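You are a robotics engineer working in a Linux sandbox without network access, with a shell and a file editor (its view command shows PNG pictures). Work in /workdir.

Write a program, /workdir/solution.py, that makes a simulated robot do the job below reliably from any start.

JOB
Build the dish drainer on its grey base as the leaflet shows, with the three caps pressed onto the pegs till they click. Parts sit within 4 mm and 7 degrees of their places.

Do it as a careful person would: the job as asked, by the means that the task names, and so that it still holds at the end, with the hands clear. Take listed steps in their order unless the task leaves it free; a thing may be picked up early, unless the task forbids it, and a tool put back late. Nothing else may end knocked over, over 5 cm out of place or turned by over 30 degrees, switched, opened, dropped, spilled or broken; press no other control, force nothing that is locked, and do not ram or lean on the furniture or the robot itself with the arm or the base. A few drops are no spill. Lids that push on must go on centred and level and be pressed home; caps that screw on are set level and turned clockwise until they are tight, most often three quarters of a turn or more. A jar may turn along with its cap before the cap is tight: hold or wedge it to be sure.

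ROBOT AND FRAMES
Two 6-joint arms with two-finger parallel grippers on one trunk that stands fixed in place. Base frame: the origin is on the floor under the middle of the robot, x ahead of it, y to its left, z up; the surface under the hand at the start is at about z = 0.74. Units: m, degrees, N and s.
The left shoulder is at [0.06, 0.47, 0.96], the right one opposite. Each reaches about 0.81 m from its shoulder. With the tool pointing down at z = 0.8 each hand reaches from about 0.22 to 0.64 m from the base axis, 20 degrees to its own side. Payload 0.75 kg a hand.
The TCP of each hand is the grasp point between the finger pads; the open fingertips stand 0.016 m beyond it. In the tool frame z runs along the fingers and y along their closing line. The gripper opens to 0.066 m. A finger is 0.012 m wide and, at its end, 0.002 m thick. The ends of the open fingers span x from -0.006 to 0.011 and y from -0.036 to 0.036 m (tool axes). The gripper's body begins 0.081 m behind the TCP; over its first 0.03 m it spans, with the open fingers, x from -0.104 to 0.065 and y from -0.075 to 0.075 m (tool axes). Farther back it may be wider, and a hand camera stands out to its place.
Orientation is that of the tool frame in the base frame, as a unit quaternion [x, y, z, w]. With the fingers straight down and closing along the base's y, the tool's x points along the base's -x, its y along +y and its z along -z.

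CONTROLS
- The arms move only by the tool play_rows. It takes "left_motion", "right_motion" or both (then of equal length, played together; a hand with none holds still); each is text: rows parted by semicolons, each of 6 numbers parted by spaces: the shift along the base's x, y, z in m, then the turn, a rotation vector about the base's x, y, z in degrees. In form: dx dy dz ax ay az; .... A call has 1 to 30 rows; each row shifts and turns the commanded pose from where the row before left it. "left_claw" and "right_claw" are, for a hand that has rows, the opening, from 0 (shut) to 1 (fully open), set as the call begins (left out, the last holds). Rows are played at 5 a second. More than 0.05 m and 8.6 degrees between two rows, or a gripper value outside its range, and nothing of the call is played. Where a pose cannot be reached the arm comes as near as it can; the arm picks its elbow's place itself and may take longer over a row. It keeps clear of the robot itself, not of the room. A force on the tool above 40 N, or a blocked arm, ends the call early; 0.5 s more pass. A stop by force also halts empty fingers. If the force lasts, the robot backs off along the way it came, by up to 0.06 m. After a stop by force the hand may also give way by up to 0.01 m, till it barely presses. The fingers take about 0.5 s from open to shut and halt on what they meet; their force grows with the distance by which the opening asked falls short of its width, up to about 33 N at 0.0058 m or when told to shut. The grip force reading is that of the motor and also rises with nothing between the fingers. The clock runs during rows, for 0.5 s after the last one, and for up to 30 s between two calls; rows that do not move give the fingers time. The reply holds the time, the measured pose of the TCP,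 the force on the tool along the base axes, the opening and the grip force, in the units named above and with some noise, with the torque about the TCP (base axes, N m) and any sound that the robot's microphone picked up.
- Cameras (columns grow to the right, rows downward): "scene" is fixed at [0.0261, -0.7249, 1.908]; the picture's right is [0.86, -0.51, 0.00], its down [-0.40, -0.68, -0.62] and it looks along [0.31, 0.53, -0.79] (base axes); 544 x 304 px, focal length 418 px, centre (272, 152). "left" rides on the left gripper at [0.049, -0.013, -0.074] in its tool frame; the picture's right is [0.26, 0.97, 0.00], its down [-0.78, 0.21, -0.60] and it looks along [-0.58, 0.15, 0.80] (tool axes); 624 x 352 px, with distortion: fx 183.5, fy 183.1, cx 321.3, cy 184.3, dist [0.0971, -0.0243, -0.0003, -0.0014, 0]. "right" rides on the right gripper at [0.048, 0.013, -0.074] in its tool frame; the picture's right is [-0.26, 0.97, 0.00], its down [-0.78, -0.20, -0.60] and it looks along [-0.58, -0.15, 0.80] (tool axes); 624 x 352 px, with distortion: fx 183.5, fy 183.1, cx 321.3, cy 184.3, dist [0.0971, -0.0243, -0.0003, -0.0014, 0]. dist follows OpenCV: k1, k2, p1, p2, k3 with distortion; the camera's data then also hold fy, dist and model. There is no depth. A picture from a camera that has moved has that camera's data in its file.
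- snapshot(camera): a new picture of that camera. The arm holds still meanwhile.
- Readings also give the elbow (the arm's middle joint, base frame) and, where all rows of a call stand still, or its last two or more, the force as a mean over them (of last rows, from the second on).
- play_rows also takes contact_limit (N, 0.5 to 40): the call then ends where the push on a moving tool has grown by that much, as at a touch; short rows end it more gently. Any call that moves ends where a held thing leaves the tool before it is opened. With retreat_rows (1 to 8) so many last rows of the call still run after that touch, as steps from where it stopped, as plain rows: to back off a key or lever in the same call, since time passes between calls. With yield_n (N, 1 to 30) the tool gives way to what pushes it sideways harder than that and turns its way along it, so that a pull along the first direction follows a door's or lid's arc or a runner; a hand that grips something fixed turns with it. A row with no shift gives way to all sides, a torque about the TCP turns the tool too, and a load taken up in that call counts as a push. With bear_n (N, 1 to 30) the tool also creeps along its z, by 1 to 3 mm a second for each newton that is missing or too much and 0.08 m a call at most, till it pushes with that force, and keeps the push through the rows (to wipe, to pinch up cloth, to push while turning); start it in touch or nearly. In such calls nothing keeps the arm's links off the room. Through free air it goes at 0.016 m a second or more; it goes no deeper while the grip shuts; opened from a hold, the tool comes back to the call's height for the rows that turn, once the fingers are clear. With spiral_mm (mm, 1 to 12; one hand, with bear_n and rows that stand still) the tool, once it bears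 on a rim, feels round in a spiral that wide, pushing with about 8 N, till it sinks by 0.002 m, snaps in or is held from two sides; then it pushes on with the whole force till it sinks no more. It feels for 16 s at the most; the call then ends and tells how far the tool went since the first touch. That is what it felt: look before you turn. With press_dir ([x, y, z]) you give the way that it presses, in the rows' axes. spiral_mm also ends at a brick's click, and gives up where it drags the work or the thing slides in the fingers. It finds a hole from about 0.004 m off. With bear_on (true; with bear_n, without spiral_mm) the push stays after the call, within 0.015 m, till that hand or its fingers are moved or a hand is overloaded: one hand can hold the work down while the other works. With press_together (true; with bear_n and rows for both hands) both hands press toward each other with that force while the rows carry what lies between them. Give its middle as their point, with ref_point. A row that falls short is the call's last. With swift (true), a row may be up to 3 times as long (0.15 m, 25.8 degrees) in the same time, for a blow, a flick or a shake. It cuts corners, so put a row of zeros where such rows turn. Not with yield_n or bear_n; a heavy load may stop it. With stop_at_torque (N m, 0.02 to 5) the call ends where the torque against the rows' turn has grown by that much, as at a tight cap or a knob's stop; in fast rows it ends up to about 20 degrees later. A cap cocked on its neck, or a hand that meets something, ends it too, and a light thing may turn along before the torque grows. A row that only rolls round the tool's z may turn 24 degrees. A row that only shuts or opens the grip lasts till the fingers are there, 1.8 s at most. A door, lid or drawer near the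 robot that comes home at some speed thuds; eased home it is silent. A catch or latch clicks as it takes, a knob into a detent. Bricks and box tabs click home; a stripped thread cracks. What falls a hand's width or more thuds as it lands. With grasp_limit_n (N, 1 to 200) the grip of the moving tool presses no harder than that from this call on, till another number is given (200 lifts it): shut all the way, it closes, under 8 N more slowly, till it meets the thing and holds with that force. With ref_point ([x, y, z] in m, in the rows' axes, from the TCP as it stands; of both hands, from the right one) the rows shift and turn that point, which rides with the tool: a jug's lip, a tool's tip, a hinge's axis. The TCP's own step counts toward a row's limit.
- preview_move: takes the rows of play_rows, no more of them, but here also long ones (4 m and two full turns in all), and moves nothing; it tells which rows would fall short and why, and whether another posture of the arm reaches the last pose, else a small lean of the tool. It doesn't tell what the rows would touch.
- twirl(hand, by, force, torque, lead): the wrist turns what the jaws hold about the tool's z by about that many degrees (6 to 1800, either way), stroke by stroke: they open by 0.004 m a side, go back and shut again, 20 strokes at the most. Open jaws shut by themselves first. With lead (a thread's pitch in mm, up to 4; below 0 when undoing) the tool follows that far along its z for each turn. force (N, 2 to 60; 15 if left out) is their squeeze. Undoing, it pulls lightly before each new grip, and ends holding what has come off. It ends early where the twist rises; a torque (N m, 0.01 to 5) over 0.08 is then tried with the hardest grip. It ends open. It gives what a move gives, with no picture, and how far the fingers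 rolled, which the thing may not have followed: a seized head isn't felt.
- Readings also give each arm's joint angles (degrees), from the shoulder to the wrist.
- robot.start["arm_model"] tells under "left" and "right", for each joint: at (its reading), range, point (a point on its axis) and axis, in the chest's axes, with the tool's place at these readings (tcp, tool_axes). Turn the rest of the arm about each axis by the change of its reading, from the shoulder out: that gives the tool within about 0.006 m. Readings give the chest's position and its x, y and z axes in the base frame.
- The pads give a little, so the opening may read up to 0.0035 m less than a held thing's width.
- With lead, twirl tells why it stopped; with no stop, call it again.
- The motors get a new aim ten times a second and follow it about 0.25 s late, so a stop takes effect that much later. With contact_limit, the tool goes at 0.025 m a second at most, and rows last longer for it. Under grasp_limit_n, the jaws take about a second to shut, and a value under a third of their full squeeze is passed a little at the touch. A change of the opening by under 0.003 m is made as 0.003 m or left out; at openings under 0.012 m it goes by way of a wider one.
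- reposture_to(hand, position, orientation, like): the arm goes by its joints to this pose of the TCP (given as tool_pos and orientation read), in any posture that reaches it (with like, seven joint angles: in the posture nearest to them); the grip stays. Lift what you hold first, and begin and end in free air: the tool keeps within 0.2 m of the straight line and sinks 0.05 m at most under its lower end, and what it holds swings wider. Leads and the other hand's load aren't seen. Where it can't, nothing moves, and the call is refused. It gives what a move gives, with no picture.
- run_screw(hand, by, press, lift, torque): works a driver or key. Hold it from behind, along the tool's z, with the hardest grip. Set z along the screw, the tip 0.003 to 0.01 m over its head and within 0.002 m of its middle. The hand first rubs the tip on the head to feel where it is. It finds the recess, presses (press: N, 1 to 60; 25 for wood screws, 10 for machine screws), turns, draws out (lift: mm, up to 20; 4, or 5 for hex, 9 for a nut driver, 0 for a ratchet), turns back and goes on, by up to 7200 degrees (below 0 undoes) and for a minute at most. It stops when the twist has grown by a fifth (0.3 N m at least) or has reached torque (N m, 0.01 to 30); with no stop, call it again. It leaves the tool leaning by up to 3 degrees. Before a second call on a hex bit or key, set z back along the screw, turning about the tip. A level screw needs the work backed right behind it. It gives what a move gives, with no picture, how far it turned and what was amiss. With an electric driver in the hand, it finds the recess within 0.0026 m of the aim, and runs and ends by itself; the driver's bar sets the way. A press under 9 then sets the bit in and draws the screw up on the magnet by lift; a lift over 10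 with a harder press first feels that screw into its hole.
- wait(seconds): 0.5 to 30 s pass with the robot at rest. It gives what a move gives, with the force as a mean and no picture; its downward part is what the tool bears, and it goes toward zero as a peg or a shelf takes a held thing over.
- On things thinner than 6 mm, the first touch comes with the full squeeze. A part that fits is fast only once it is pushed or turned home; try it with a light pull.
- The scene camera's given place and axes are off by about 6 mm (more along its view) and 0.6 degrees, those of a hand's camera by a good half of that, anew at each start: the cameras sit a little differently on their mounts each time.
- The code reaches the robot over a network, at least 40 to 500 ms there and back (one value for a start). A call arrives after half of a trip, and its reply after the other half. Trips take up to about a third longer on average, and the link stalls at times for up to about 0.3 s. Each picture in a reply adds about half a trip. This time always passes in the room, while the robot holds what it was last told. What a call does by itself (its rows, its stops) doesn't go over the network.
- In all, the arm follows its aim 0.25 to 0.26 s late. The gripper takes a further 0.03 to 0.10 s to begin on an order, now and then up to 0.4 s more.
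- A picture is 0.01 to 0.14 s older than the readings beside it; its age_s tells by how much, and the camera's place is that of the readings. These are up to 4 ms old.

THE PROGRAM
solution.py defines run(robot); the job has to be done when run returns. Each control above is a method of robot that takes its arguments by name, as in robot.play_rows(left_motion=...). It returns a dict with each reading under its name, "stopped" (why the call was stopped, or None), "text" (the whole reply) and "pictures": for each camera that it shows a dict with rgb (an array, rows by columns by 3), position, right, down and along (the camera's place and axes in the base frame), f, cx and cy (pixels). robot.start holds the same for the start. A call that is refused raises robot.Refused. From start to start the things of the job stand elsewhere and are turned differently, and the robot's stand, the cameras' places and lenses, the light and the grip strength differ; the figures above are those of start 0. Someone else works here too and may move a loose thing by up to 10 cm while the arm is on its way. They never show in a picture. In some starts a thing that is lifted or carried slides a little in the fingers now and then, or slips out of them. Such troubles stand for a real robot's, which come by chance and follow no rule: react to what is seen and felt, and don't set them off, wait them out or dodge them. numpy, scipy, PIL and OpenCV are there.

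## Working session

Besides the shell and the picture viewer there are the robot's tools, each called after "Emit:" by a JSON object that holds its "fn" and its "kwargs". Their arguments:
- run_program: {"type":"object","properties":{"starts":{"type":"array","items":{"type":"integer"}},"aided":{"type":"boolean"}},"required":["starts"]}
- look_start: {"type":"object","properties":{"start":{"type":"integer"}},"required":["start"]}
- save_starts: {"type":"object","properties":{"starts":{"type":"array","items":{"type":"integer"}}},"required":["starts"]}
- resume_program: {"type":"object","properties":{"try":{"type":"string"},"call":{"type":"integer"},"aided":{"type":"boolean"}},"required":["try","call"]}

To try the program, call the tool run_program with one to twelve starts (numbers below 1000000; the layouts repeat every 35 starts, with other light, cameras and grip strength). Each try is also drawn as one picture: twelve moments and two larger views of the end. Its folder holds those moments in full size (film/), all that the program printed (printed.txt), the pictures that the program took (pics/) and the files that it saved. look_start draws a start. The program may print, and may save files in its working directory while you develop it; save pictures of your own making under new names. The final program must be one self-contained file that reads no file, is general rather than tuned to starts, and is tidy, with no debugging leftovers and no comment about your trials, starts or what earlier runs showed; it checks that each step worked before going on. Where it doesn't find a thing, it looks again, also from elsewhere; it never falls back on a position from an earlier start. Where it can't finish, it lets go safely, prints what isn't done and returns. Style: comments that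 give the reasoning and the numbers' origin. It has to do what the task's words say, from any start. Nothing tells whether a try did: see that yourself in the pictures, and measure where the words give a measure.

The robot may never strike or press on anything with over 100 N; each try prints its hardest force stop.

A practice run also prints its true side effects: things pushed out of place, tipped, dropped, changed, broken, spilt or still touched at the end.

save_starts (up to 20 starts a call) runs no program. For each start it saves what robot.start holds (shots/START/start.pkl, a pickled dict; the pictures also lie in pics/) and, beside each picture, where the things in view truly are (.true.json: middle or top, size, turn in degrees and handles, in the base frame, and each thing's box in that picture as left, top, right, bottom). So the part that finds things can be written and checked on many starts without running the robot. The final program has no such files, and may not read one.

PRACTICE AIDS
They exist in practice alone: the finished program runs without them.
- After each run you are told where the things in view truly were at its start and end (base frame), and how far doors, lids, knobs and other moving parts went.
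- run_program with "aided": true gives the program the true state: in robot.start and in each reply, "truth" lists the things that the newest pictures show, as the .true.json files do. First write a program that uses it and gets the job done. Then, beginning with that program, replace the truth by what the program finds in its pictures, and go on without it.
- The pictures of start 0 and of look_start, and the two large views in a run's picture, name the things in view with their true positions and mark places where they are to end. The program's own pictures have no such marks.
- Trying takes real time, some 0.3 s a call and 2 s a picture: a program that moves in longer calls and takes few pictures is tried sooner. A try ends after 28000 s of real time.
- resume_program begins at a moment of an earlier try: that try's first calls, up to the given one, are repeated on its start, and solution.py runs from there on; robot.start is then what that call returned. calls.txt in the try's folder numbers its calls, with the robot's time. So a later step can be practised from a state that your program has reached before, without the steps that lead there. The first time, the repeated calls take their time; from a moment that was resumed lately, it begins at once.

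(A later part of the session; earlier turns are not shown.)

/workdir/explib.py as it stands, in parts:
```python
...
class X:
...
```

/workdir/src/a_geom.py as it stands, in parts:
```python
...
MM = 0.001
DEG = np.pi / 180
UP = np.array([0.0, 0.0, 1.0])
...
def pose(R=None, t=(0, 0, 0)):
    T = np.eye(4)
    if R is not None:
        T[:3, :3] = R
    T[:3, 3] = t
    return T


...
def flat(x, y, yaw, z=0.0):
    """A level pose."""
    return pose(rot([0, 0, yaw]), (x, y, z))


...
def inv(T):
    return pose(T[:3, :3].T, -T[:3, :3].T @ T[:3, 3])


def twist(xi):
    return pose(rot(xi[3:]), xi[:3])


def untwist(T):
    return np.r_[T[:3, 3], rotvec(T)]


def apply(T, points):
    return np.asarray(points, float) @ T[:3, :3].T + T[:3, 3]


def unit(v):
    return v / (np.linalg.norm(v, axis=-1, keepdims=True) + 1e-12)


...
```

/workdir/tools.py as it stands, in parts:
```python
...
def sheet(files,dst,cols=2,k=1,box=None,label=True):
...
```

View /workdir/tmp/a.png

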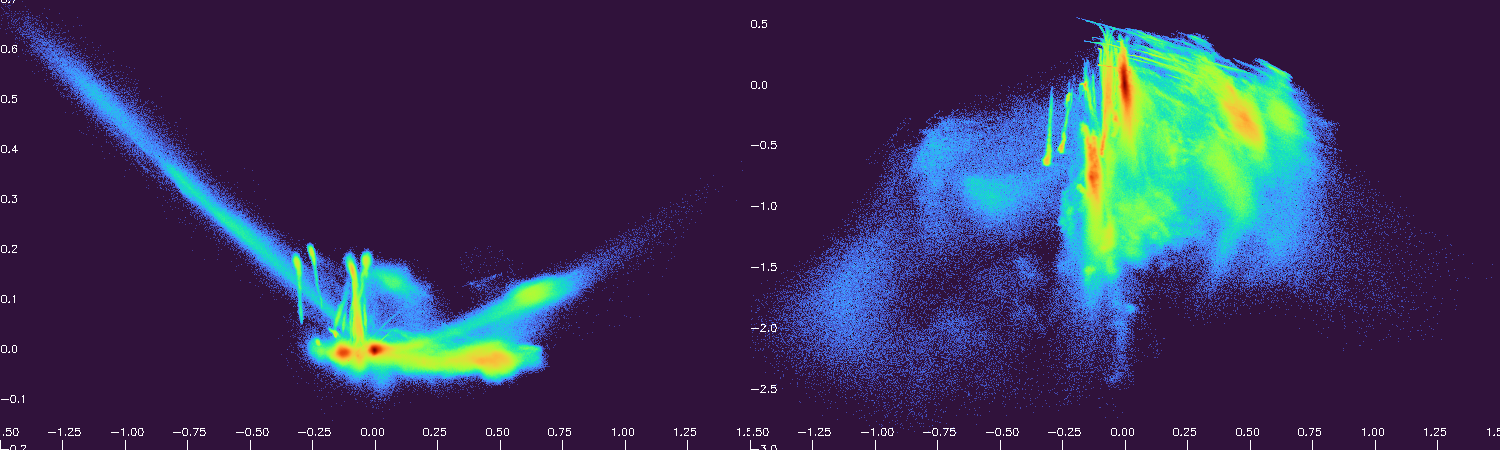

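```bash
cd /workdir; cat > src/b_shapes.py <<'E'


# ----------------------------------------------------------------------------
# The parts. Each has its origin in the middle of its underside, z up and x
# along its length. The sizes were measured in close pictures of the parts.
# ----------------------------------------------------------------------------
TABLE, PINE, WALNUT, GREY, TEAL, STEEL, HOLE, RIDGE = range(8)

DIM = dict(TRAY_L=330, TRAY_W=230, TRAY_H=20, TRAY_WALL=3, TRAY_FLOOR=4, TRAY_FOOT=0,
           POCKET_X=122, POCKET_W=25, POCKET_Y=102.5, POCKET_Y0=83, POCKET_H=14,
           BEARER_L=200, BEARER_W=20, BEARER_H=26, BN_X=78, BN_W=23.5, BN_D=8,
           RAIL_L=300, RAIL_W=22, RAIL_H=28, RN_X=122, RN_W=21.5, RN_D=8,
           HOOP_PITCH=44, HOOP_HOLE=4, PEG_X0=-105, PEG_PITCH=55, PEG_HOLE=8, PIN_X=110, PIN_R=4, PIN_H=15,
           HOLDER_L=220, HOLDER_W=165, HOLDER_H=24, HOLDER_HOOP_Y=25, HOLDER_PEG_Y=-66, HOLDER_PITCH=44, HOLDER_PEG_PITCH=66,
           HOOP_SPAN=78, HOOP_H=91.5, WIRE_R=3, BEND_R=14, SLEEVE_R=6.5, SLEEVE_L=34,
           PEG_R=7, PEG_H=110, TIP_R=5, TIP_H=14, CAP_R=9, CAP_H=18, CAP_TOP=7, CAP_SIDE=15, CUP_R=27.5, CUP_R0=27.5, CUP_H=89)


class Shape:
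    """Solids that hide what lies behind them, and the edges that show in a picture."""

    def __init__(self):
        self.boxes, self.rods, self.edges = [], [], []

    def line(self, a, b, kind=-1, spacing=2.5 * MM):
        a, b = np.array(a, float), np.array(b, float)
        n = max(2, int(np.linalg.norm(b - a) / spacing))
        s = (np.arange(n)[:, None] + 0.5) / n
        self.edges.append((a + s * (b - a), np.tile(unit(b - a), (n, 1)), kind, np.linalg.norm(b - a) / n))

    def ring(self, centre, radius, kind=-1, axis=UP):
        """Runs counter-clockwise about the axis."""
        n = max(16, int(2 * np.pi * radius / (2.5 * MM)))
        u = unit(np.cross(axis, [0.1, 1.0, 0.05]))
        v = np.cross(axis, u)
        a = np.arange(n)[:, None] * 2 * np.pi / n
        self.edges.append((centre + radius * (np.cos(a) * u + np.sin(a) * v), np.cos(a) * v - np.sin(a) * u,
                           kind, 2 * np.pi * radius / n))

    def rod(self, a, b, radius, material, ends=(True, True)):
        a, b = np.array(a, float), np.array(b, float)
        self.rods.append((a, b, radius, material))
        for end, wanted in zip((a, b), ends):
            if wanted:
                self.ring(end, radius, axis=unit(b - a))

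    def bar(self, length, width, height, material, notches=(), notch_width=0.0, notch_z=(0.0, 0.0)):
        """A bar with notches cut across its top or its underside."""
        on_top = notch_z[0] > 0
        xs = [-length / 2] + [x + s * notch_width / 2 for x in notches for s in (-1, 1)] + [length / 2]
        cut, rim, back = (notch_z[0], height, 0.0) if on_top else (notch_z[1], 0.0, height)
        profile = [(-length / 2, back)]
        for i, (x0, x1) in enumerate(zip(xs, xs[1:])):
            z = cut if i % 2 else rim
            profile += [(x0, z), (x1, z)]
            if i % 2 == 0:
                self.boxes.append(((x0, -width / 2, 0.0), (x1, width / 2, height), material))
        if notches:
            self.boxes.append(((xs[0], -width / 2, min(cut, back)), (xs[-1], width / 2, max(cut, back)), material))
        profile.append((length / 2, back))
        for (x0, z0), (x1, z1) in zip(profile, profile[1:] + profile[:1]):
            self.line((x0, -width / 2, z0), (x0, width / 2, z0))
            for y in (-width / 2, width / 2):
                self.line((x0, y, z0), (x1, y, z1))

    def done(self):
        self.P, self.D = (np.vstack([e[i] for e in self.edges]) for i in (0, 1))
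        self.kind, self.step = (np.concatenate([np.full(len(e[0]), e[i]) for e in self.edges]) for i in (2, 3))
        self.group = np.concatenate([np.full(len(e[0]), i) for i, e in enumerate(self.edges)])
        corners = [np.array(c) for b in self.boxes for c in b[:2]]
        corners += [end + s * r[2] for r in self.rods for end in r[:2] for s in (-1, 1)]
        self.low, self.high = np.min(corners, 0), np.max(corners, 0)
        return self

    def contour(self, eye):
        """Edge points with tangent, kind, spacing and the number of their edge; rods add their outlines."""
        out = [(self.P, self.D, self.kind, self.step, self.group)]
        for i, (a, b, radius, _) in enumerate(self.rods):
            axis, length = unit(b - a), np.linalg.norm(b - a)
            away = (eye - a) - ((eye - a) @ axis) * axis
            c = radius / max(np.linalg.norm(away), 1e-9)
            if c < 0.95:
                n = max(2, int(length / (2.5 * MM)))
                middle = a + (np.arange(n)[:, None] + 0.5) / n * (b - a)
                for s in (-1, 1):
                    side = c * unit(away) + s * np.sqrt(1 - c * c) * np.cross(axis, unit(away))
                    out.append((middle + radius * side, np.tile(axis, (n, 1)), np.full(n, -1), np.full(n, length / n),
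                                np.full(n, len(self.edges) + 2 * i + (s > 0))))
        return [np.concatenate(column) for column in zip(*out)]

    def cast(self, eye, rays, shrink=0.0):
        """Where each ray first meets the shape, in ray lengths, and the material there."""
        depth, material = np.full(len(rays), np.inf), np.zeros(len(rays), int)
        rays = np.where(np.abs(rays) < 1e-9, 1e-9, rays)
        near = np.flatnonzero(np.isfinite(_box_hit(eye, rays, self.low, self.high, inside=True)))
        if len(near):
            r = rays[near]
            hits = [_box_hit(eye, r, np.add(lo, shrink), np.subtract(hi, shrink)) for lo, hi, _ in self.boxes]
            hits += [_rod_hit(eye, r, a, b, radius, shrink) for a, b, radius, _ in self.rods]
            depth[near] = np.min(hits, 0)
            material[near] = np.array([solid[-1] for solid in self.boxes + self.rods])[np.argmin(hits, 0)]
        return depth, material


def _box_hit(eye, rays, low, high, inside=False):
    a, b = (low - eye) / rays, (high - eye) / rays
    enter, leave = np.minimum(a, b).max(1), np.maximum(a, b).min(1)
    return np.where((enter <= leave) & ((leave if inside else enter) > 0), enter, np.inf)


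def _rod_hit(eye, rays, a, b, radius, shrink):
    axis, length = unit(b - a), np.linalg.norm(b - a)
    along, e = rays @ axis + 1e-12, (eye - a) @ axis
    r, o = rays - along[:, None] * axis, eye - a - e * axis
    A, B = (r * r).sum(1) + 1e-15, r @ o
    disc = B * B - A * (o @ o - (radius - shrink) ** 2)
    root = np.sqrt(np.maximum(disc, 0))
    c0, c1 = (shrink - e) / along, (length - shrink - e) / along
    enter = np.maximum((-B - root) / A, np.minimum(c0, c1))
    leave = np.minimum((-B + root) / A, np.maximum(c0, c1))
    return np.where((disc > 0) & (enter <= leave) & (enter > 0), enter, np.inf)


def make_shapes(D):
    d = type("D", (), {k: v * MM for k, v in D.items()})
    S = {name: Shape() for name in ("tray", "bearer", "hoop rail", "peg rail", "holder", "hoop", "peg", "cap", "cup")}
    s = S["tray"]
    x, y = d.TRAY_L / 2, d.TRAY_W / 2
    s.boxes.append(((-x, -y, 0), (x, y, d.TRAY_FLOOR), GREY))
    for k in (-1, 1):
        xs, ys = sorted((k * x, k * (x - d.TRAY_WALL))), sorted((k * y, k * (y - d.TRAY_WALL)))
        s.boxes += [((xs[0], -y, 0), (xs[1], y, d.TRAY_H), GREY), ((-x, ys[0], 0), (x, ys[1], d.TRAY_H), GREY)]
        for z, e in ((0, d.TRAY_FOOT), (d.TRAY_H, 0)):
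            s.line((k * (x - e), -y + 0.015, z), (k * (x - e), y - 0.015, z))
            s.line((-x + 0.015, k * (y - e), z), (x - 0.015, k * (y - e), z))
        for m in (-1, 1):
            x0, x1 = k * d.POCKET_X - d.POCKET_W / 2, k * d.POCKET_X + d.POCKET_W / 2
            s.line((x0, m * d.POCKET_Y, d.POCKET_H), (x1, m * d.POCKET_Y, d.POCKET_H), RIDGE)
            for xx in (x0, x1):
                s.line((xx, m * d.POCKET_Y0, d.POCKET_H), (xx, m * d.POCKET_Y, d.POCKET_H), RIDGE)
    S["bearer"].bar(d.BEARER_L, d.BEARER_W, d.BEARER_H, PINE, (-d.BN_X, 0, d.BN_X), d.BN_W, (d.BEARER_H - d.BN_D, d.BEARER_H))
    for name in ("hoop rail", "peg rail"):
        S[name].bar(d.RAIL_L, d.RAIL_W, d.RAIL_H, PINE, (-d.RN_X, d.RN_X), d.RN_W, (0, d.RN_D))
    for i in range(-2, 3):
        S["hoop rail"].ring((i * d.HOOP_PITCH, 0, d.RAIL_H), d.HOOP_HOLE, HOLE)
    for i in range(3):
        S["peg rail"].ring((d.PEG_X0 + i * d.PEG_PITCH, 0, d.RAIL_H), d.PEG_HOLE, HOLE)
    S["peg rail"].rod((d.PIN_X, 0, d.RAIL_H), (d.PIN_X, 0, d.RAIL_H + d.PIN_H), d.PIN_R, STEEL, (False, True))
    S["holder"].bar(d.HOLDER_L, d.HOLDER_W, d.HOLDER_H, WALNUT)
    s = S["hoop"]
    s.rod((-d.SLEEVE_L / 2, 0, d.HOOP_H), (d.SLEEVE_L / 2, 0, d.HOOP_H), d.SLEEVE_R, TEAL)
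    for k in (-1, 1):
        x = k * d.HOOP_SPAN / 2
        bend = [(x - k * d.BEND_R * (1 - np.cos(a)), 0, d.HOOP_H - d.BEND_R * (1 - np.sin(a))) for a in np.linspace(0, np.pi / 2, 4)]
        s.rod((x, 0, 0), bend[0], d.WIRE_R, STEEL, (True, False))
        for a, b in zip(bend, bend[1:] + [(k * d.SLEEVE_L / 2, 0, d.HOOP_H)]):
            s.rod(a, b, d.WIRE_R, STEEL, (False, False))
    S["peg"].rod((0, 0, 0), (0, 0, d.PEG_H - d.TIP_H), d.PEG_R, PINE)
    S["peg"].rod((0, 0, d.PEG_H - d.TIP_H), (0, 0, d.PEG_H), d.TIP_R, PINE, (False, True))
    S["cap"].rod((0, 0, 0), (0, 0, d.CAP_SIDE), d.CAP_R, TEAL)
    S["cap"].rod((0, 0, d.CAP_SIDE), (0, 0, d.CAP_H), d.CAP_TOP, TEAL, (False, True))
    S["cup"].rod((0, 0, 0), (0, 0, d.CUP_H), d.CUP_R, TEAL)
    return {name: shape.done() for name, shape in S.items()}


SHAPES = make_shapes(DIM)

# One finger, for an opening of zero, in the tool frame (mm): the blade, and the bulge and root behind it.
# Triangulated from how its corners move in the hand's picture as the gripper opens.
FINGER = [ConvexHull(np.array(points) * MM).equations for points in (
    [(7.5, 0, 17), (-1.5, 0, 17), (7.5, 2, 17), (-1.5, 2, 17), (17, 6, -35), (17, 27, -37), (-21, 7, -58),
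     (-21, 29, -58), (17, 7, -58), (17, 29, -58)],
    [(x, y, z) for y in (6, 28) for x, z in ((17, -37), (22, -42), (24, -48), (23, -54), (19, -59), (14, -85),
                                            (-21, -85), (-21, -58))])]
E
cat > src/c_picture.py <<'E'


# ----------------------------------------------------------------------------
# Pictures
# ----------------------------------------------------------------------------
def soft(x, zero, one):
    """Rises from 0 at 'zero' to 1 at 'one'."""
    return np.clip((x - zero) / (one - zero), 0, 1)


class Picture:
    """A picture with its lens, and for each material a map of how much a pixel looks like it."""
    _rays = {}

    def __init__(self, data):
        self.rgb = np.asarray(data["rgb"], np.float32)
        self.height, self.width = self.rgb.shape[:2]
        self.focal = np.array([data["f"], data.get("fy", data["f"])])
        self.centre = np.array([data["cx"], data["cy"]])
        self.dist = np.array(data.get("dist", np.zeros(5)), float)
        axes = np.c_[data["right"], data["down"], data["along"]]
        self.given = pose(Rotation.from_matrix(axes).as_matrix(), data["position"])
        self.free = np.ones((self.height, self.width), bool)

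    def project(self, X):
        """Pixels of points in the camera's frame, and which of them lie in the picture."""
        z = np.maximum(X[:, 2], 1e-4)
        x, y = X[:, 0] / z, X[:, 1] / z
        r2 = np.minimum(x * x + y * y, 4.0)     # the lens polynomial folds back beyond the corners
        k1, k2, p1, p2, k3 = self.dist
        k = 1 + r2 * (k1 + r2 * (k2 + r2 * k3))
        uv = np.c_[x * k + 2 * p1 * x * y + p2 * (r2 + 2 * x * x), y * k + p1 * (r2 + 2 * y * y) + 2 * p2 * x * y]
        uv = uv * self.focal + self.centre
        inside = (X[:, 2] > 0.01) & (r2 < 3.3) & (uv > 2).all(1) & (uv < (self.width - 3, self.height - 3)).all(1)
        return uv, inside

    def rays(self, uv):
        """Directions in the camera's frame, with z = 1."""
        xy = target = (np.asarray(uv, float) - self.centre) / self.focal
        for _ in range(6):
            xy = xy + 0.9 * (target - (self.project(np.c_[xy, np.ones(len(xy))])[0] - self.centre) / self.focal)
        return np.c_[xy, np.ones(len(xy))]

    def coarse_rays(self):
        """The rays of every second pixel."""
        key = (self.width, self.height, *self.focal, *self.centre)
        if key not in self._rays:
            v, u = np.mgrid[0:self.height:2, 0:self.width:2]
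            self._rays[key] = self.rays(np.c_[u.ravel(), v.ravel()] + 0.5).astype(np.float32)
        return self._rays[key]

    def full_size(self, coarse):
        coarse = coarse.reshape((self.height + 1) // 2, (self.width + 1) // 2)
        return cv2.resize(coarse.astype(np.uint8), (self.width, self.height), interpolation=cv2.INTER_NEAREST)

    def hide_fingers(self, mount, gap, margin):
        rays = self.coarse_rays() @ mount[:3, :3].T.astype(np.float32)
        hidden = np.zeros(len(rays), bool)
        for side, planes in itertools.product((-1, 1), FINGER):
            mirror = np.array([1, side, 1], np.float32)
            height = (planes[:, :3] @ (mount[:3, 3] * mirror - (0, gap / 2, 0)) + planes[:, 3]).astype(np.float32)
            rate = (planes[:, :3].astype(np.float32) * mirror) @ rays.T
            t = -height[:, None] / np.where(np.abs(rate) < 1e-9, 1e-9, rate)
            hidden |= np.where(rate < 0, t, 0).max(0) < np.where(rate < 0, np.inf, t).min(0)
        self.fingers = self.full_size(hidden) > 0
        disc = cv2.getStructuringElement(cv2.MORPH_ELLIPSE, (2 * margin + 1,) * 2)
        self.free &= cv2.dilate(self.fingers.astype(np.uint8), disc) == 0

    def classify(self, on_table):
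        """Colours are taken as logarithms against the bare table's, which removes light, shade and cast."""
        self.smooth = cv2.GaussianBlur(self.rgb, (0, 0), 0.6)
        log = np.log(self.smooth + 6)
        warm, green, light = log[..., 0] - log[..., 2], log[..., 1] - (log[..., 0] + log[..., 2]) / 2, log.mean(2)
        grey = self.free & (np.abs(warm - 0.1) < 0.25) & (np.abs(green - 0.02) < 0.06) & (self.smooth.max(2) < 250)
        bare = grey & on_table
        if bare.sum() < 300:
            bare = grey if grey.sum() >= 300 else self.free
        bare = bare & (light >= np.percentile(light[bare], 30))
        self.white = np.array([np.median(c[bare]) for c in (warm, green, light)])
        warm, green, light = warm - self.white[0], green - self.white[1], light - self.white[2]
        brown = soft(warm, 0.15, 0.38)
        yellow = soft(green - 0.06 * warm, -0.01, 0.03)
        teal = soft(green - 0.5 * warm, 0.22, 0.42) * soft(-warm, 0.12, 0.3)
        self.like = {PINE: brown * yellow, TEAL: teal, WALNUT: brown * (1 - yellow),
                     GREY: soft(-light - 2.0 * np.minimum(warm, 0.2), 0.25, 0.6) * (1 - brown) * (1 - teal)}
        self.warm, self.green, self.light = warm, green, light
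E
cat > tmp/t1.py <<'E'
import sys; sys.path.insert(0,'/workdir')
exec(''.join(open('/workdir/src/'+f).read() for f in ('a_geom.py','b_shapes.py','c_picture.py')))
from tools import *
import time
L=pickle.load(open('runs/006_start0/log.pkl','rb'))
ims=[]
def show(p):
    im=p.rgb.copy(); m=np.zeros_like(im)+90
    for k,c in ((PINE,(255,255,0)),(TEAL,(0,255,255)),(WALNUT,(255,0,0)),(GREY,(0,0,120))): m+=p.like[k][...,None]*(np.array(c)-90)
    e=cv2.morphologyEx(p.fingers.astype(np.uint8),cv2.MORPH_GRADIENT,np.ones((2,2),np.uint8))>0
    im[e]=(255,0,255); m[~p.free]*=.3
    return [im.clip(0,255).astype(np.uint8)[...,::-1],m.clip(0,255).astype(np.uint8)[...,::-1]]
def mk(d,st,h):
    t=time.time()
    p=Picture(d); T=pose(Rotation.from_quat(st[h+'_orientation']).as_matrix(),st[h+'_tool_pos'])
    p.hide_fingers(inv(T)@p.given,st[h+'_finger_gap'],5); p.classify(p.free); print(time.time()-t,p.white); return p
S=[i for i,l in enumerate(L) if l[0]=='snap']
for i in (S[3],S[45]):
    h=list(L[i][1]['pictures'])[0]; ims+=show(mk(L[i][1]['pictures'][h],L[i-1][1],h))
for s,h in ((7,'right'),(12,'left'),(4,'left'),(9,'left')):
    st=pickle.load(open(f'shots/{s}/start.pkl','rb')); ims+=show(mk(st['pictures'][h],st,h))
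sheet(ims,'tmp/a.png',4,.75)
E
python3 tmp/t1.py
```

```text
0.07892298698425293 [0.06306171 0.02082253 5.096034  ]
0.029402494430541992 [7.9745293e-02 2.5548935e-03 5.1942105e+00]
0.029865741729736328 [0.2846899  0.02903557 5.245947  ]
0.031247377395629883 [0.09176397 0.01693583 5.066254  ]
0.033338308334350586 [-0.03663707  0.02460694  4.9383965 ]
0.031423091888427734 [0.07411289 0.02554226 5.0276065 ]
```

View /workdir/tmp/a.png

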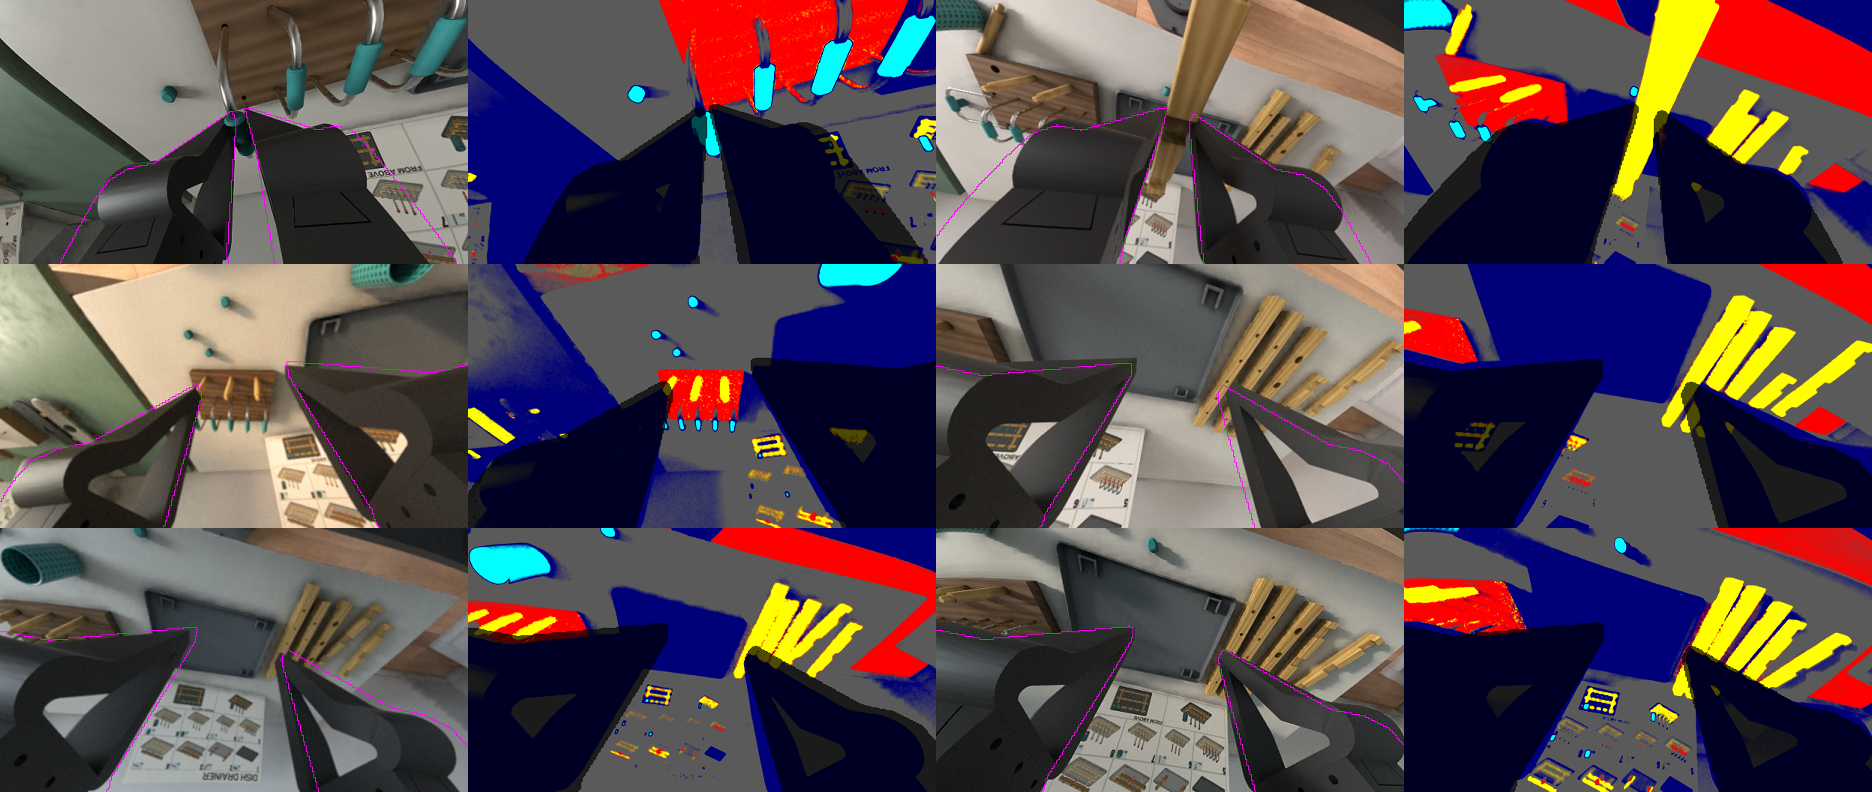

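```bash
cd /workdir; cat > src/d_fit.py <<'E'


# ----------------------------------------------------------------------------
# Fitting models to pictures
# ----------------------------------------------------------------------------
class Node:
    """A pose under a parent node (None: the base frame), with the shape of a part or none."""

    def __init__(self, name, T, parent=None, kind=None):
        self.name, self.T, self.parent, self.kind = name, T, parent, kind
        self.shape = SHAPES.get(kind)

    def world(self):
        return self.T if self.parent is None else self.parent.world() @ self.T

    def chain(self):
        return [self] + ([] if self.parent is None else self.parent.chain())

    def place(self):
        return self.world()[:3, 3]


def cast(bodies, eye, rays, shrink=0.0):
    """Depth, material and number of the body that each ray (base frame) meets first."""
    depth, material, which = np.full(len(rays), np.inf), np.zeros(len(rays), int), np.full(len(rays), -1)
    for i, body in enumerate(bodies):
        T = body.world()
        d, m = body.shape.cast((eye - T[:3, 3]) @ T[:3, :3], rays @ T[:3, :3], shrink)
        first = d < depth
        depth[first], material[first], which[first] = d[first], m[first], i
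    return depth, material, which


class Outline:
    """The edge points of some bodies that a camera should see, and the materials on both their sides."""

    def __init__(self, picture, camera, bodies, blockers, spacing=3.0):
        self.picture, self.camera, self.bodies = picture, camera, list(bodies)
        C = camera.world()
        eye, rows = C[:3, 3], []
        for i, body in enumerate(self.bodies):
            T = inv(C) @ body.world()
            P, D, kind, step, group = body.shape.contour(inv(T)[:3, 3])
            uv, inside = picture.project(apply(T, P))
            tangent = (picture.project(apply(T, P + D * 1e-4))[0] - uv) * 1e4
            length = np.linalg.norm(tangent, axis=1) * step
            stride = np.clip(spacing / (length + 1e-6), 1, 12).astype(int)
            keep = inside & (np.arange(len(P)) % np.where(kind == HOLE, np.minimum(stride, 2), stride) == 0) & (length > 0.15)
            rows.append((P[keep], D[keep], kind[keep], group[keep], np.full(keep.sum(), i), uv[keep],
                         unit(tangent[keep]), apply(body.world(), P[keep]), np.minimum(length * stride / spacing, 2)[keep]))
        P, D, kind, group, owner, uv, tangent, X, share = (np.concatenate(c) for c in zip(*rows))
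        keep = picture.free[tuple(np.rint(uv[:, ::-1]).astype(int).T)]
        keep[keep] = cast(blockers, eye, X[keep] - eye, shrink=0.3 * MM)[0] > 1
        k = np.flatnonzero(keep)
        normal = np.c_[-tangent[k, 1], tangent[k, 0]]
        offsets = np.array([-2.5, -0.4, 0.4, 2.5])[:, None, None]
        rays = picture.rays((uv[k] + offsets * normal).reshape(-1, 2)) @ C[:3, :3].T
        depth, material, _ = (a.reshape(4, -1) for a in cast(blockers, eye, rays))
        # An edge right beside another one would be confused with it.
        clean = (material[0] == material[1]) & (material[2] == material[3])
        own = (X[k] - eye) @ C[:3, 2]
        clean &= (depth.min(0) > own - 0.012) | (kind[k] == RIDGE)
        k = k[clean]
        self.P, self.D, self.kind, self.group, self.owner, self.share = (a[k] for a in (P, D, kind, group, owner, share))
        self.sides = material[[0, 3]][:, clean]
        self.range = own[clean]

    def locate(self):
        """Pixels and normals at the present poses."""
        C = inv(self.camera.world())
        self.X, self.Xc, Dc = np.zeros((3, len(self.P), 3))
        for i, body in enumerate(self.bodies):
            m = self.owner == i
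            T = body.world()
            self.X[m], Dc[m] = apply(T, self.P[m]), self.D[m] @ (C @ T)[:3, :3].T
        self.Xc = apply(C, self.X)
        self.uv, self.inside = self.picture.project(self.Xc)
        tangent = unit(self.picture.project(self.Xc + Dc * 1e-4)[0] - self.uv)
        self.normal = np.c_[-tangent[:, 1], tangent[:, 0]]

    def jacobian(self, index):
        """How far each point moves along its normal (px) with a twist of each node in 'index'."""
        slope = np.stack([((self.picture.project(self.Xc + e * 1e-5)[0] - self.uv) * self.normal).sum(1) * 1e5
                          for e in np.eye(3)], 1) @ self.camera.world()[:3, :3].T
        J = np.zeros((len(self.P), 6 * len(index)))
        everything = np.ones(len(J), bool)
        terms = [(node, everything, -1) for node in self.camera.chain()]
        terms += [(node, self.owner == i, 1) for i, body in enumerate(self.bodies) for node in body.chain()]
        for node, m, sign in terms:
            if node in index and m.any():
                T = node.world()
                g, lever = slope[m] @ T[:3, :3], (self.X[m] - T[:3, 3]) @ T[:3, :3]
                J[m, 6 * index[node]:6 * index[node] + 6] += sign * np.c_[g, np.cross(lever, g)]
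        return J

    def evidence(self, reach):
        """Along each normal, in half pixels out to 'reach': the offsets, the strength of an edge of the
        expected sort there, and the plain strength, whose peak gives the exact place."""
        picture, pad = self.picture, 6
        s = np.arange(-2 * int(np.ceil(reach)) - pad, 2 * int(np.ceil(reach)) + pad + 1) / 2
        tangent = np.c_[self.normal[:, 1], -self.normal[:, 0]] * np.where(self.kind == HOLE, 0.3, 1.0)[:, None]

        def sample(image, rows, along=0.0):
            xy = (self.uv[rows, None] + s[:, None] * self.normal[rows, None] + along * tangent[rows, None]).astype(np.float32)
            return cv2.remap(image, xy[..., 0], xy[..., 1], cv2.INTER_LINEAR, borderMode=cv2.BORDER_REPLICATE)

        rows = np.arange(len(self.P))
        colour = sum(sample(picture.smooth, rows, a) for a in (-1.0, 0.0, 1.0)) / 3
        step = np.roll(colour, -1, 1) - np.roll(colour, 1, 1)
        plain = np.sqrt((step ** 2).mean(2))
        rise = step.mean(2)
        hole, ridge = self.kind == HOLE, self.kind == RIDGE
        # Seen from above a ring runs so that its normal points outward, where the wood is lighter.
        plain[hole] = np.maximum(rise[hole], 0)
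        if ridge.any():
            grey = colour[ridge].mean(2)
            for w in np.unique(width := np.clip(np.rint(2 * picture.focal[0] * 2.6 * MM / self.range[ridge]), 3, 10).astype(int)):
                g = ndimage.gaussian_filter1d(grey[width == w], w / 4, axis=1)
                plain[np.flatnonzero(ridge)[width == w]] = np.maximum(g - (np.roll(g, w, 1) + np.roll(g, -w, 1)) / 2, 0)
        gate = np.ones_like(plain)
        for side, sign in ((0, 1), (1, -1)):
            for material, like in picture.like.items():
                m = np.flatnonzero(self.sides[side] == material)
                if len(m):
                    profile = sample(like, m)
                    here, there = np.roll(profile, 4 * sign, 1), np.roll(profile, -5 * sign, 1)
                    alone = (self.sides[1 - side, m] != material)[:, None]
                    if material == GREY:    # shadows on the table are as grey as the tray, but lighter
                        darker = soft(sign * (rise[m] + step[m, :, 0] - step[m, :, 2]), -1, 1)
                        gate[m] *= np.where(alone & (self.sides[1 - side, m] == TABLE)[:, None], darker * (0.3 + 0.7 * here), 1)
                    else:
                        gate[m] *= np.where(hole[m, None], 1, np.where(alone, here * (1 - 0.9 * there), here ** 0.5))
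        xy = self.uv[:, None] + s[:, None] * self.normal[:, None]
        valid = (xy > 1).all(2) & (xy < (picture.width - 2, picture.height - 2)).all(2) & self.inside[:, None]
        valid &= sample(picture.free.astype(np.float32), rows) > 0.5
        # Strength levels off at a clear edge (some 8 grey levels a pixel), so that none outvotes the rest.
        score = valid * gate * plain / (plain + 8)
        return s[pad:-pad], score[:, pad:-pad], plain[:, pad - 1:-pad + 1]

    def match(self, reach):
        """Takes the best edge along each normal as the point's goal; 'reach' may differ by point."""
        reach = np.broadcast_to(reach, len(self.P))
        s, score, plain = self.evidence(reach.max())
        peak = (plain[:, 1:-1] >= plain[:, :-2]) & (plain[:, 1:-1] > plain[:, 2:])
        score = score * peak * (np.abs(s) <= reach[:, None])
        best = np.argmax(score * np.exp(-0.7 * (s / reach[:, None]) ** 2), 1)
        rows = np.arange(len(best))
        a, b, c = (plain[rows, best + i] for i in range(3))
        self.offset = s[best] + 0.25 * (a - c) / np.minimum(a - 2 * b + c, -1e-6) * peak[rows, best]
        self.goal = self.uv + self.offset[:, None] * self.normal
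        self.strength = score[rows, best]

    def creases(self):
        """Edges with one material on both sides: faint, and easily confused with the grain."""
        return (self.sides[0] == self.sides[1]) & (self.kind < 0)

    def residual(self):
        return ((self.goal - self.uv) * self.normal).sum(1)
E
cat >> tools.py <<'E'
def draw(o,k=2,base=None,res=True):
    im=cv2.resize(o.picture.rgb.astype(np.uint8)[...,::-1],None,fx=k,fy=k,interpolation=cv2.INTER_CUBIC) if base is None else base
    if len(o.P)==0: return im
    o.locate()
    r=o.residual() if res and hasattr(o,'goal') else np.zeros(len(o.P)); st=o.strength if res and hasattr(o,'goal') else np.ones(len(o.P))
    for uv,n,e,s in zip(o.uv,o.normal,r,st):
        p=tuple(np.rint(((uv+.5)*k-.5)*16).astype(int))
        cv2.circle(im,p,10,(255,0,255) if s<.15 else (0,255,0) if abs(e)<.7 else (0,0,255),-1,cv2.LINE_AA,4)
    return im
E
cat > tmp/ba.py <<'E'
import sys; sys.path.insert(0,'/workdir')
exec(''.join(open('/workdir/src/'+f).read() for f in ('a_geom.py','b_shapes.py','c_picture.py','d_fit.py')))
from tools import *
import time
def toolpose(st,h): return pose(Rotation.from_quat(st[h+'_orientation']).as_matrix(),st[h+'_tool_pos'])
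def truth_bodies(things):
    B=[]
    for t in things:
        k={'drainer base':'tray','notched bearer':'bearer','plate hoop':'hoop','glass peg':'peg','cutlery cup':'cup','peg cap':'cap','hoop holder':'holder'}.get(t['name'],t['name'])
        B.append(Node(k,flat(*t['centre'][:2],(t['yaw']+(90 if k in('bearer','hoop') else 0))*DEG,t['foot_top_z'][0]),kind=k))
    return B
def fitcam(p,cam,bodies,use,reaches=(28,18,10,6,3,2)):
    T0=cam.T.copy(); info=np.diag(1/np.r_[[.012]*3,[4*DEG]*3]**2)
    for r in reaches:
        o=Outline(p,cam,use,bodies)
        if len(o.P)<10: return None
        o.locate(); o.match(r)
        for it in range(4):
            o.locate(); J=o.jacobian({cam:0}); e=o.residual(); c=max(.5,r/(2+it*1.5))
            w=o.strength*o.share/(1+(e/c)**2)**2/c**2*np.where(o.creases(),.2 if r<4 else 0,1)*(o.kind!=RIDGE)
            d=np.linalg.solve(J.T@(J*w[:,None])+info,J.T@(w*e)-info@untwist(inv(T0)@cam.T)); cam.T=cam.T@twist(d)
    return o
def views(run):
    L=pickle.load(open(f'runs/{run}/log.pkl','rb')); V=[]
    for i,l in enumerate(L):
        if l[0]=='snap':
            h=list(l[1]['pictures'])[0]
            if h=='scene': continue
            st=[x[1] for x in L[:i] if x[0]=='go'][-1]
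            p=Picture(l[1]['pictures'][h]); T=toolpose(st,h); p.hide_fingers(inv(T)@p.given,st[h+'_finger_gap'],7); p.classify(p.free)
            V.append(dict(p=p,h=h,st=st,T=T,cam=Node('cam',p.given.copy()),i=i,run=run))
    return V
if __name__=='__main__':
    things=json.load(open('shots/0/pics/000_scene.true.json'))['things']
    B=truth_bodies(things); B[5].T=B[5].T
    B.append(Node('holder',flat(.5067,-.2212,-85*DEG,.74),kind='holder'))
    ims=[]
    for v in views('004_start0'):
        t=time.time(); o=fitcam(v['p'],v['cam'],B,[b for b in B if b.kind not in ('hoop',)])
        Tt=v['cam'].T@inv(inv(v['T'])@v['p'].given); e=untwist(inv(v['T'])@Tt)
        print(v['h'],v['i'],v['st'][v['h']+'_joint angles'],(e[:3]*1000).round(1),(e[3:]/DEG).round(1),'%.2fs'%(time.time()-t))
        ims.append(draw(o,1.5))
    sheet([ims[i] for i in (1,6,7,8,18,20)],'tmp/a.png',2)
E
python3 tmp/ba.py
```

```text
right 1 [4.3, -21.3, 0.0, 122.3, 0.8, 79.3, 4.1] [11.9  4.5 -9.5] [-0.5 -1.1 -0.2] 0.09s
left 3 [37.0, 54.6, 0.0, 17.4, -4.5, 101.6, 35.7] [5.1 6.2 8.1] [ 0.1  4.5 -1.6] 0.24s
left 5 [30.2, 45.2, 0.0, 44.0, -6.3, 81.0, 30.8] [ 1.3  3.4 -2.8] [ 1.8  2.4 -2.6] 0.17s
left 7 [34.8, 58.0, 0.0, 17.9, -7.0, 94.1, 32.9] [7.5 5.1 8.4] [ 0.3  4.4 -1.7] 0.17s
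left 9 [34.8, 60.2, 0.0, 13.3, -6.8, 96.1, 32.9] [ 3.3  3.2 -1.3] [ 1.3  2.7 -1.9] 0.16s
left 11 [22.3, 35.1, 0.0, 62.6, -4.5, 72.4, 23.5] [-0.9  3.2 -1.3] [ 2.1  2.8 -3.4] 0.18s
left 13 [28.1, 35.0, 0.0, 60.3, 11.1, 105.0, 29.1] [ 6.7  1.4 -5.2] [ 1.8  1.8 -1.2] 0.26s
left 15 [18.7, 18.6, 0.0, 105.2, 5.0, 69.1, 16.4] [ 4.9 -4.1  1.9] [ 0.3  1.1 -3.6] 0.24s
left 17 [14.5, 37.9, 0.0, 71.1, 3.9, 83.6, 13.7] [ 0.3 -0.6 -4.3] [ 2.6  2.4 -2.7] 0.24s
left 19 [42.7, 37.6, 0.0, 71.9, 8.7, 80.2, 40.1] [ 8.   3.7 -3.1] [ 1.2  1.8 -1.9] 0.21s
left 21 [35.8, 66.4, 0.0, 16.9, 7.8, 106.7, 37.1] [8.3 8.  5.9] [ 0.   3.8 -0.8] 0.20s
left 23 [29.4, 32.5, 0.0, 64.9, 11.1, 103.0, 30.4] [ 6.3  1.1 -5.2] [ 1.8  2.  -1.3] 0.25s
left 25 [-4.9, 12.6, 0.0, 99.2, -1.1, 91.5, -4.5] [ 0.8 -3.8 -5.2] [ 3.6  1.6 -2.2] 0.18s
left 27 [-3.1, -3.9, 0.0, 128.3, 0.4, 68.6, -3.3] [-0.5 -6.1 -6.7] [ 2.5  2.3 -3.5] 0.15s
left 29 [-2.1, 22.4, 0.0, 91.5, 0.5, 79.1, -2.3] [-0.5 -3.1 -4.3] [ 3.1  1.9 -3. ] 0.18s
left 31 [-23.9, 12.3, 0.0, 108.1, -3.9, 72.5, -22.0] [ 2.2 -9.8 -1.4] [ 2.8  2.2 -2. ] 0.14s
left 33 [-30.9, 6.6, 0.0, 114.9, 8.5, 62.6, -105.0] [-4.3 -0.5 -2.8] [ 0.4 -3.4 -4. ] 0.21s
left 35 [16.2, 6.7, 0.0, 119.2, -9.5, 55.4, 101.4] [-0.6  0.3 -2.9] [-2.4  2.7 -4.1] 0.16s
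right 38 [25.9, 41.3, 0.0, 53.9, 14.2, 111.9, 28.2] [ 5.2  0.8 -8.8] [-0.9  1.7 -0.7] 0.12s
right 40 [36.6, 15.3, 0.0, 103.7, 0.6, 61.6, 36.2] [ 7.5 -3.1 -1.1] [-0.2  0.7 -0.5] 0.13s
right 42 [19.1, 31.6, 0.0, 78.7, 0.8, 72.1, -71.0] [ 3.6  1.1 -4.4] [-1.9 -1.5  0.8] 0.22s
right 44 [20.5, 17.2, 0.0, 108.9, 9.4, 78.1, 16.3] [ 4.7  1.4 -6.2] [-2.5  1.3  0.6] 0.08s
right 46 [61.7, 58.0, 0.0, 32.0, 0.3, 90.3, 61.1] [ 3.1 -9.  -3.1] [-0.4  2.3 -0.3] 0.11s
right 48 [61.7, 58.0, 0.0, 50.7, 0.3, 71.7, 61.1] [-0.1 -4.9 -3.8] [0.  3.2 1.9] 0.09s
```

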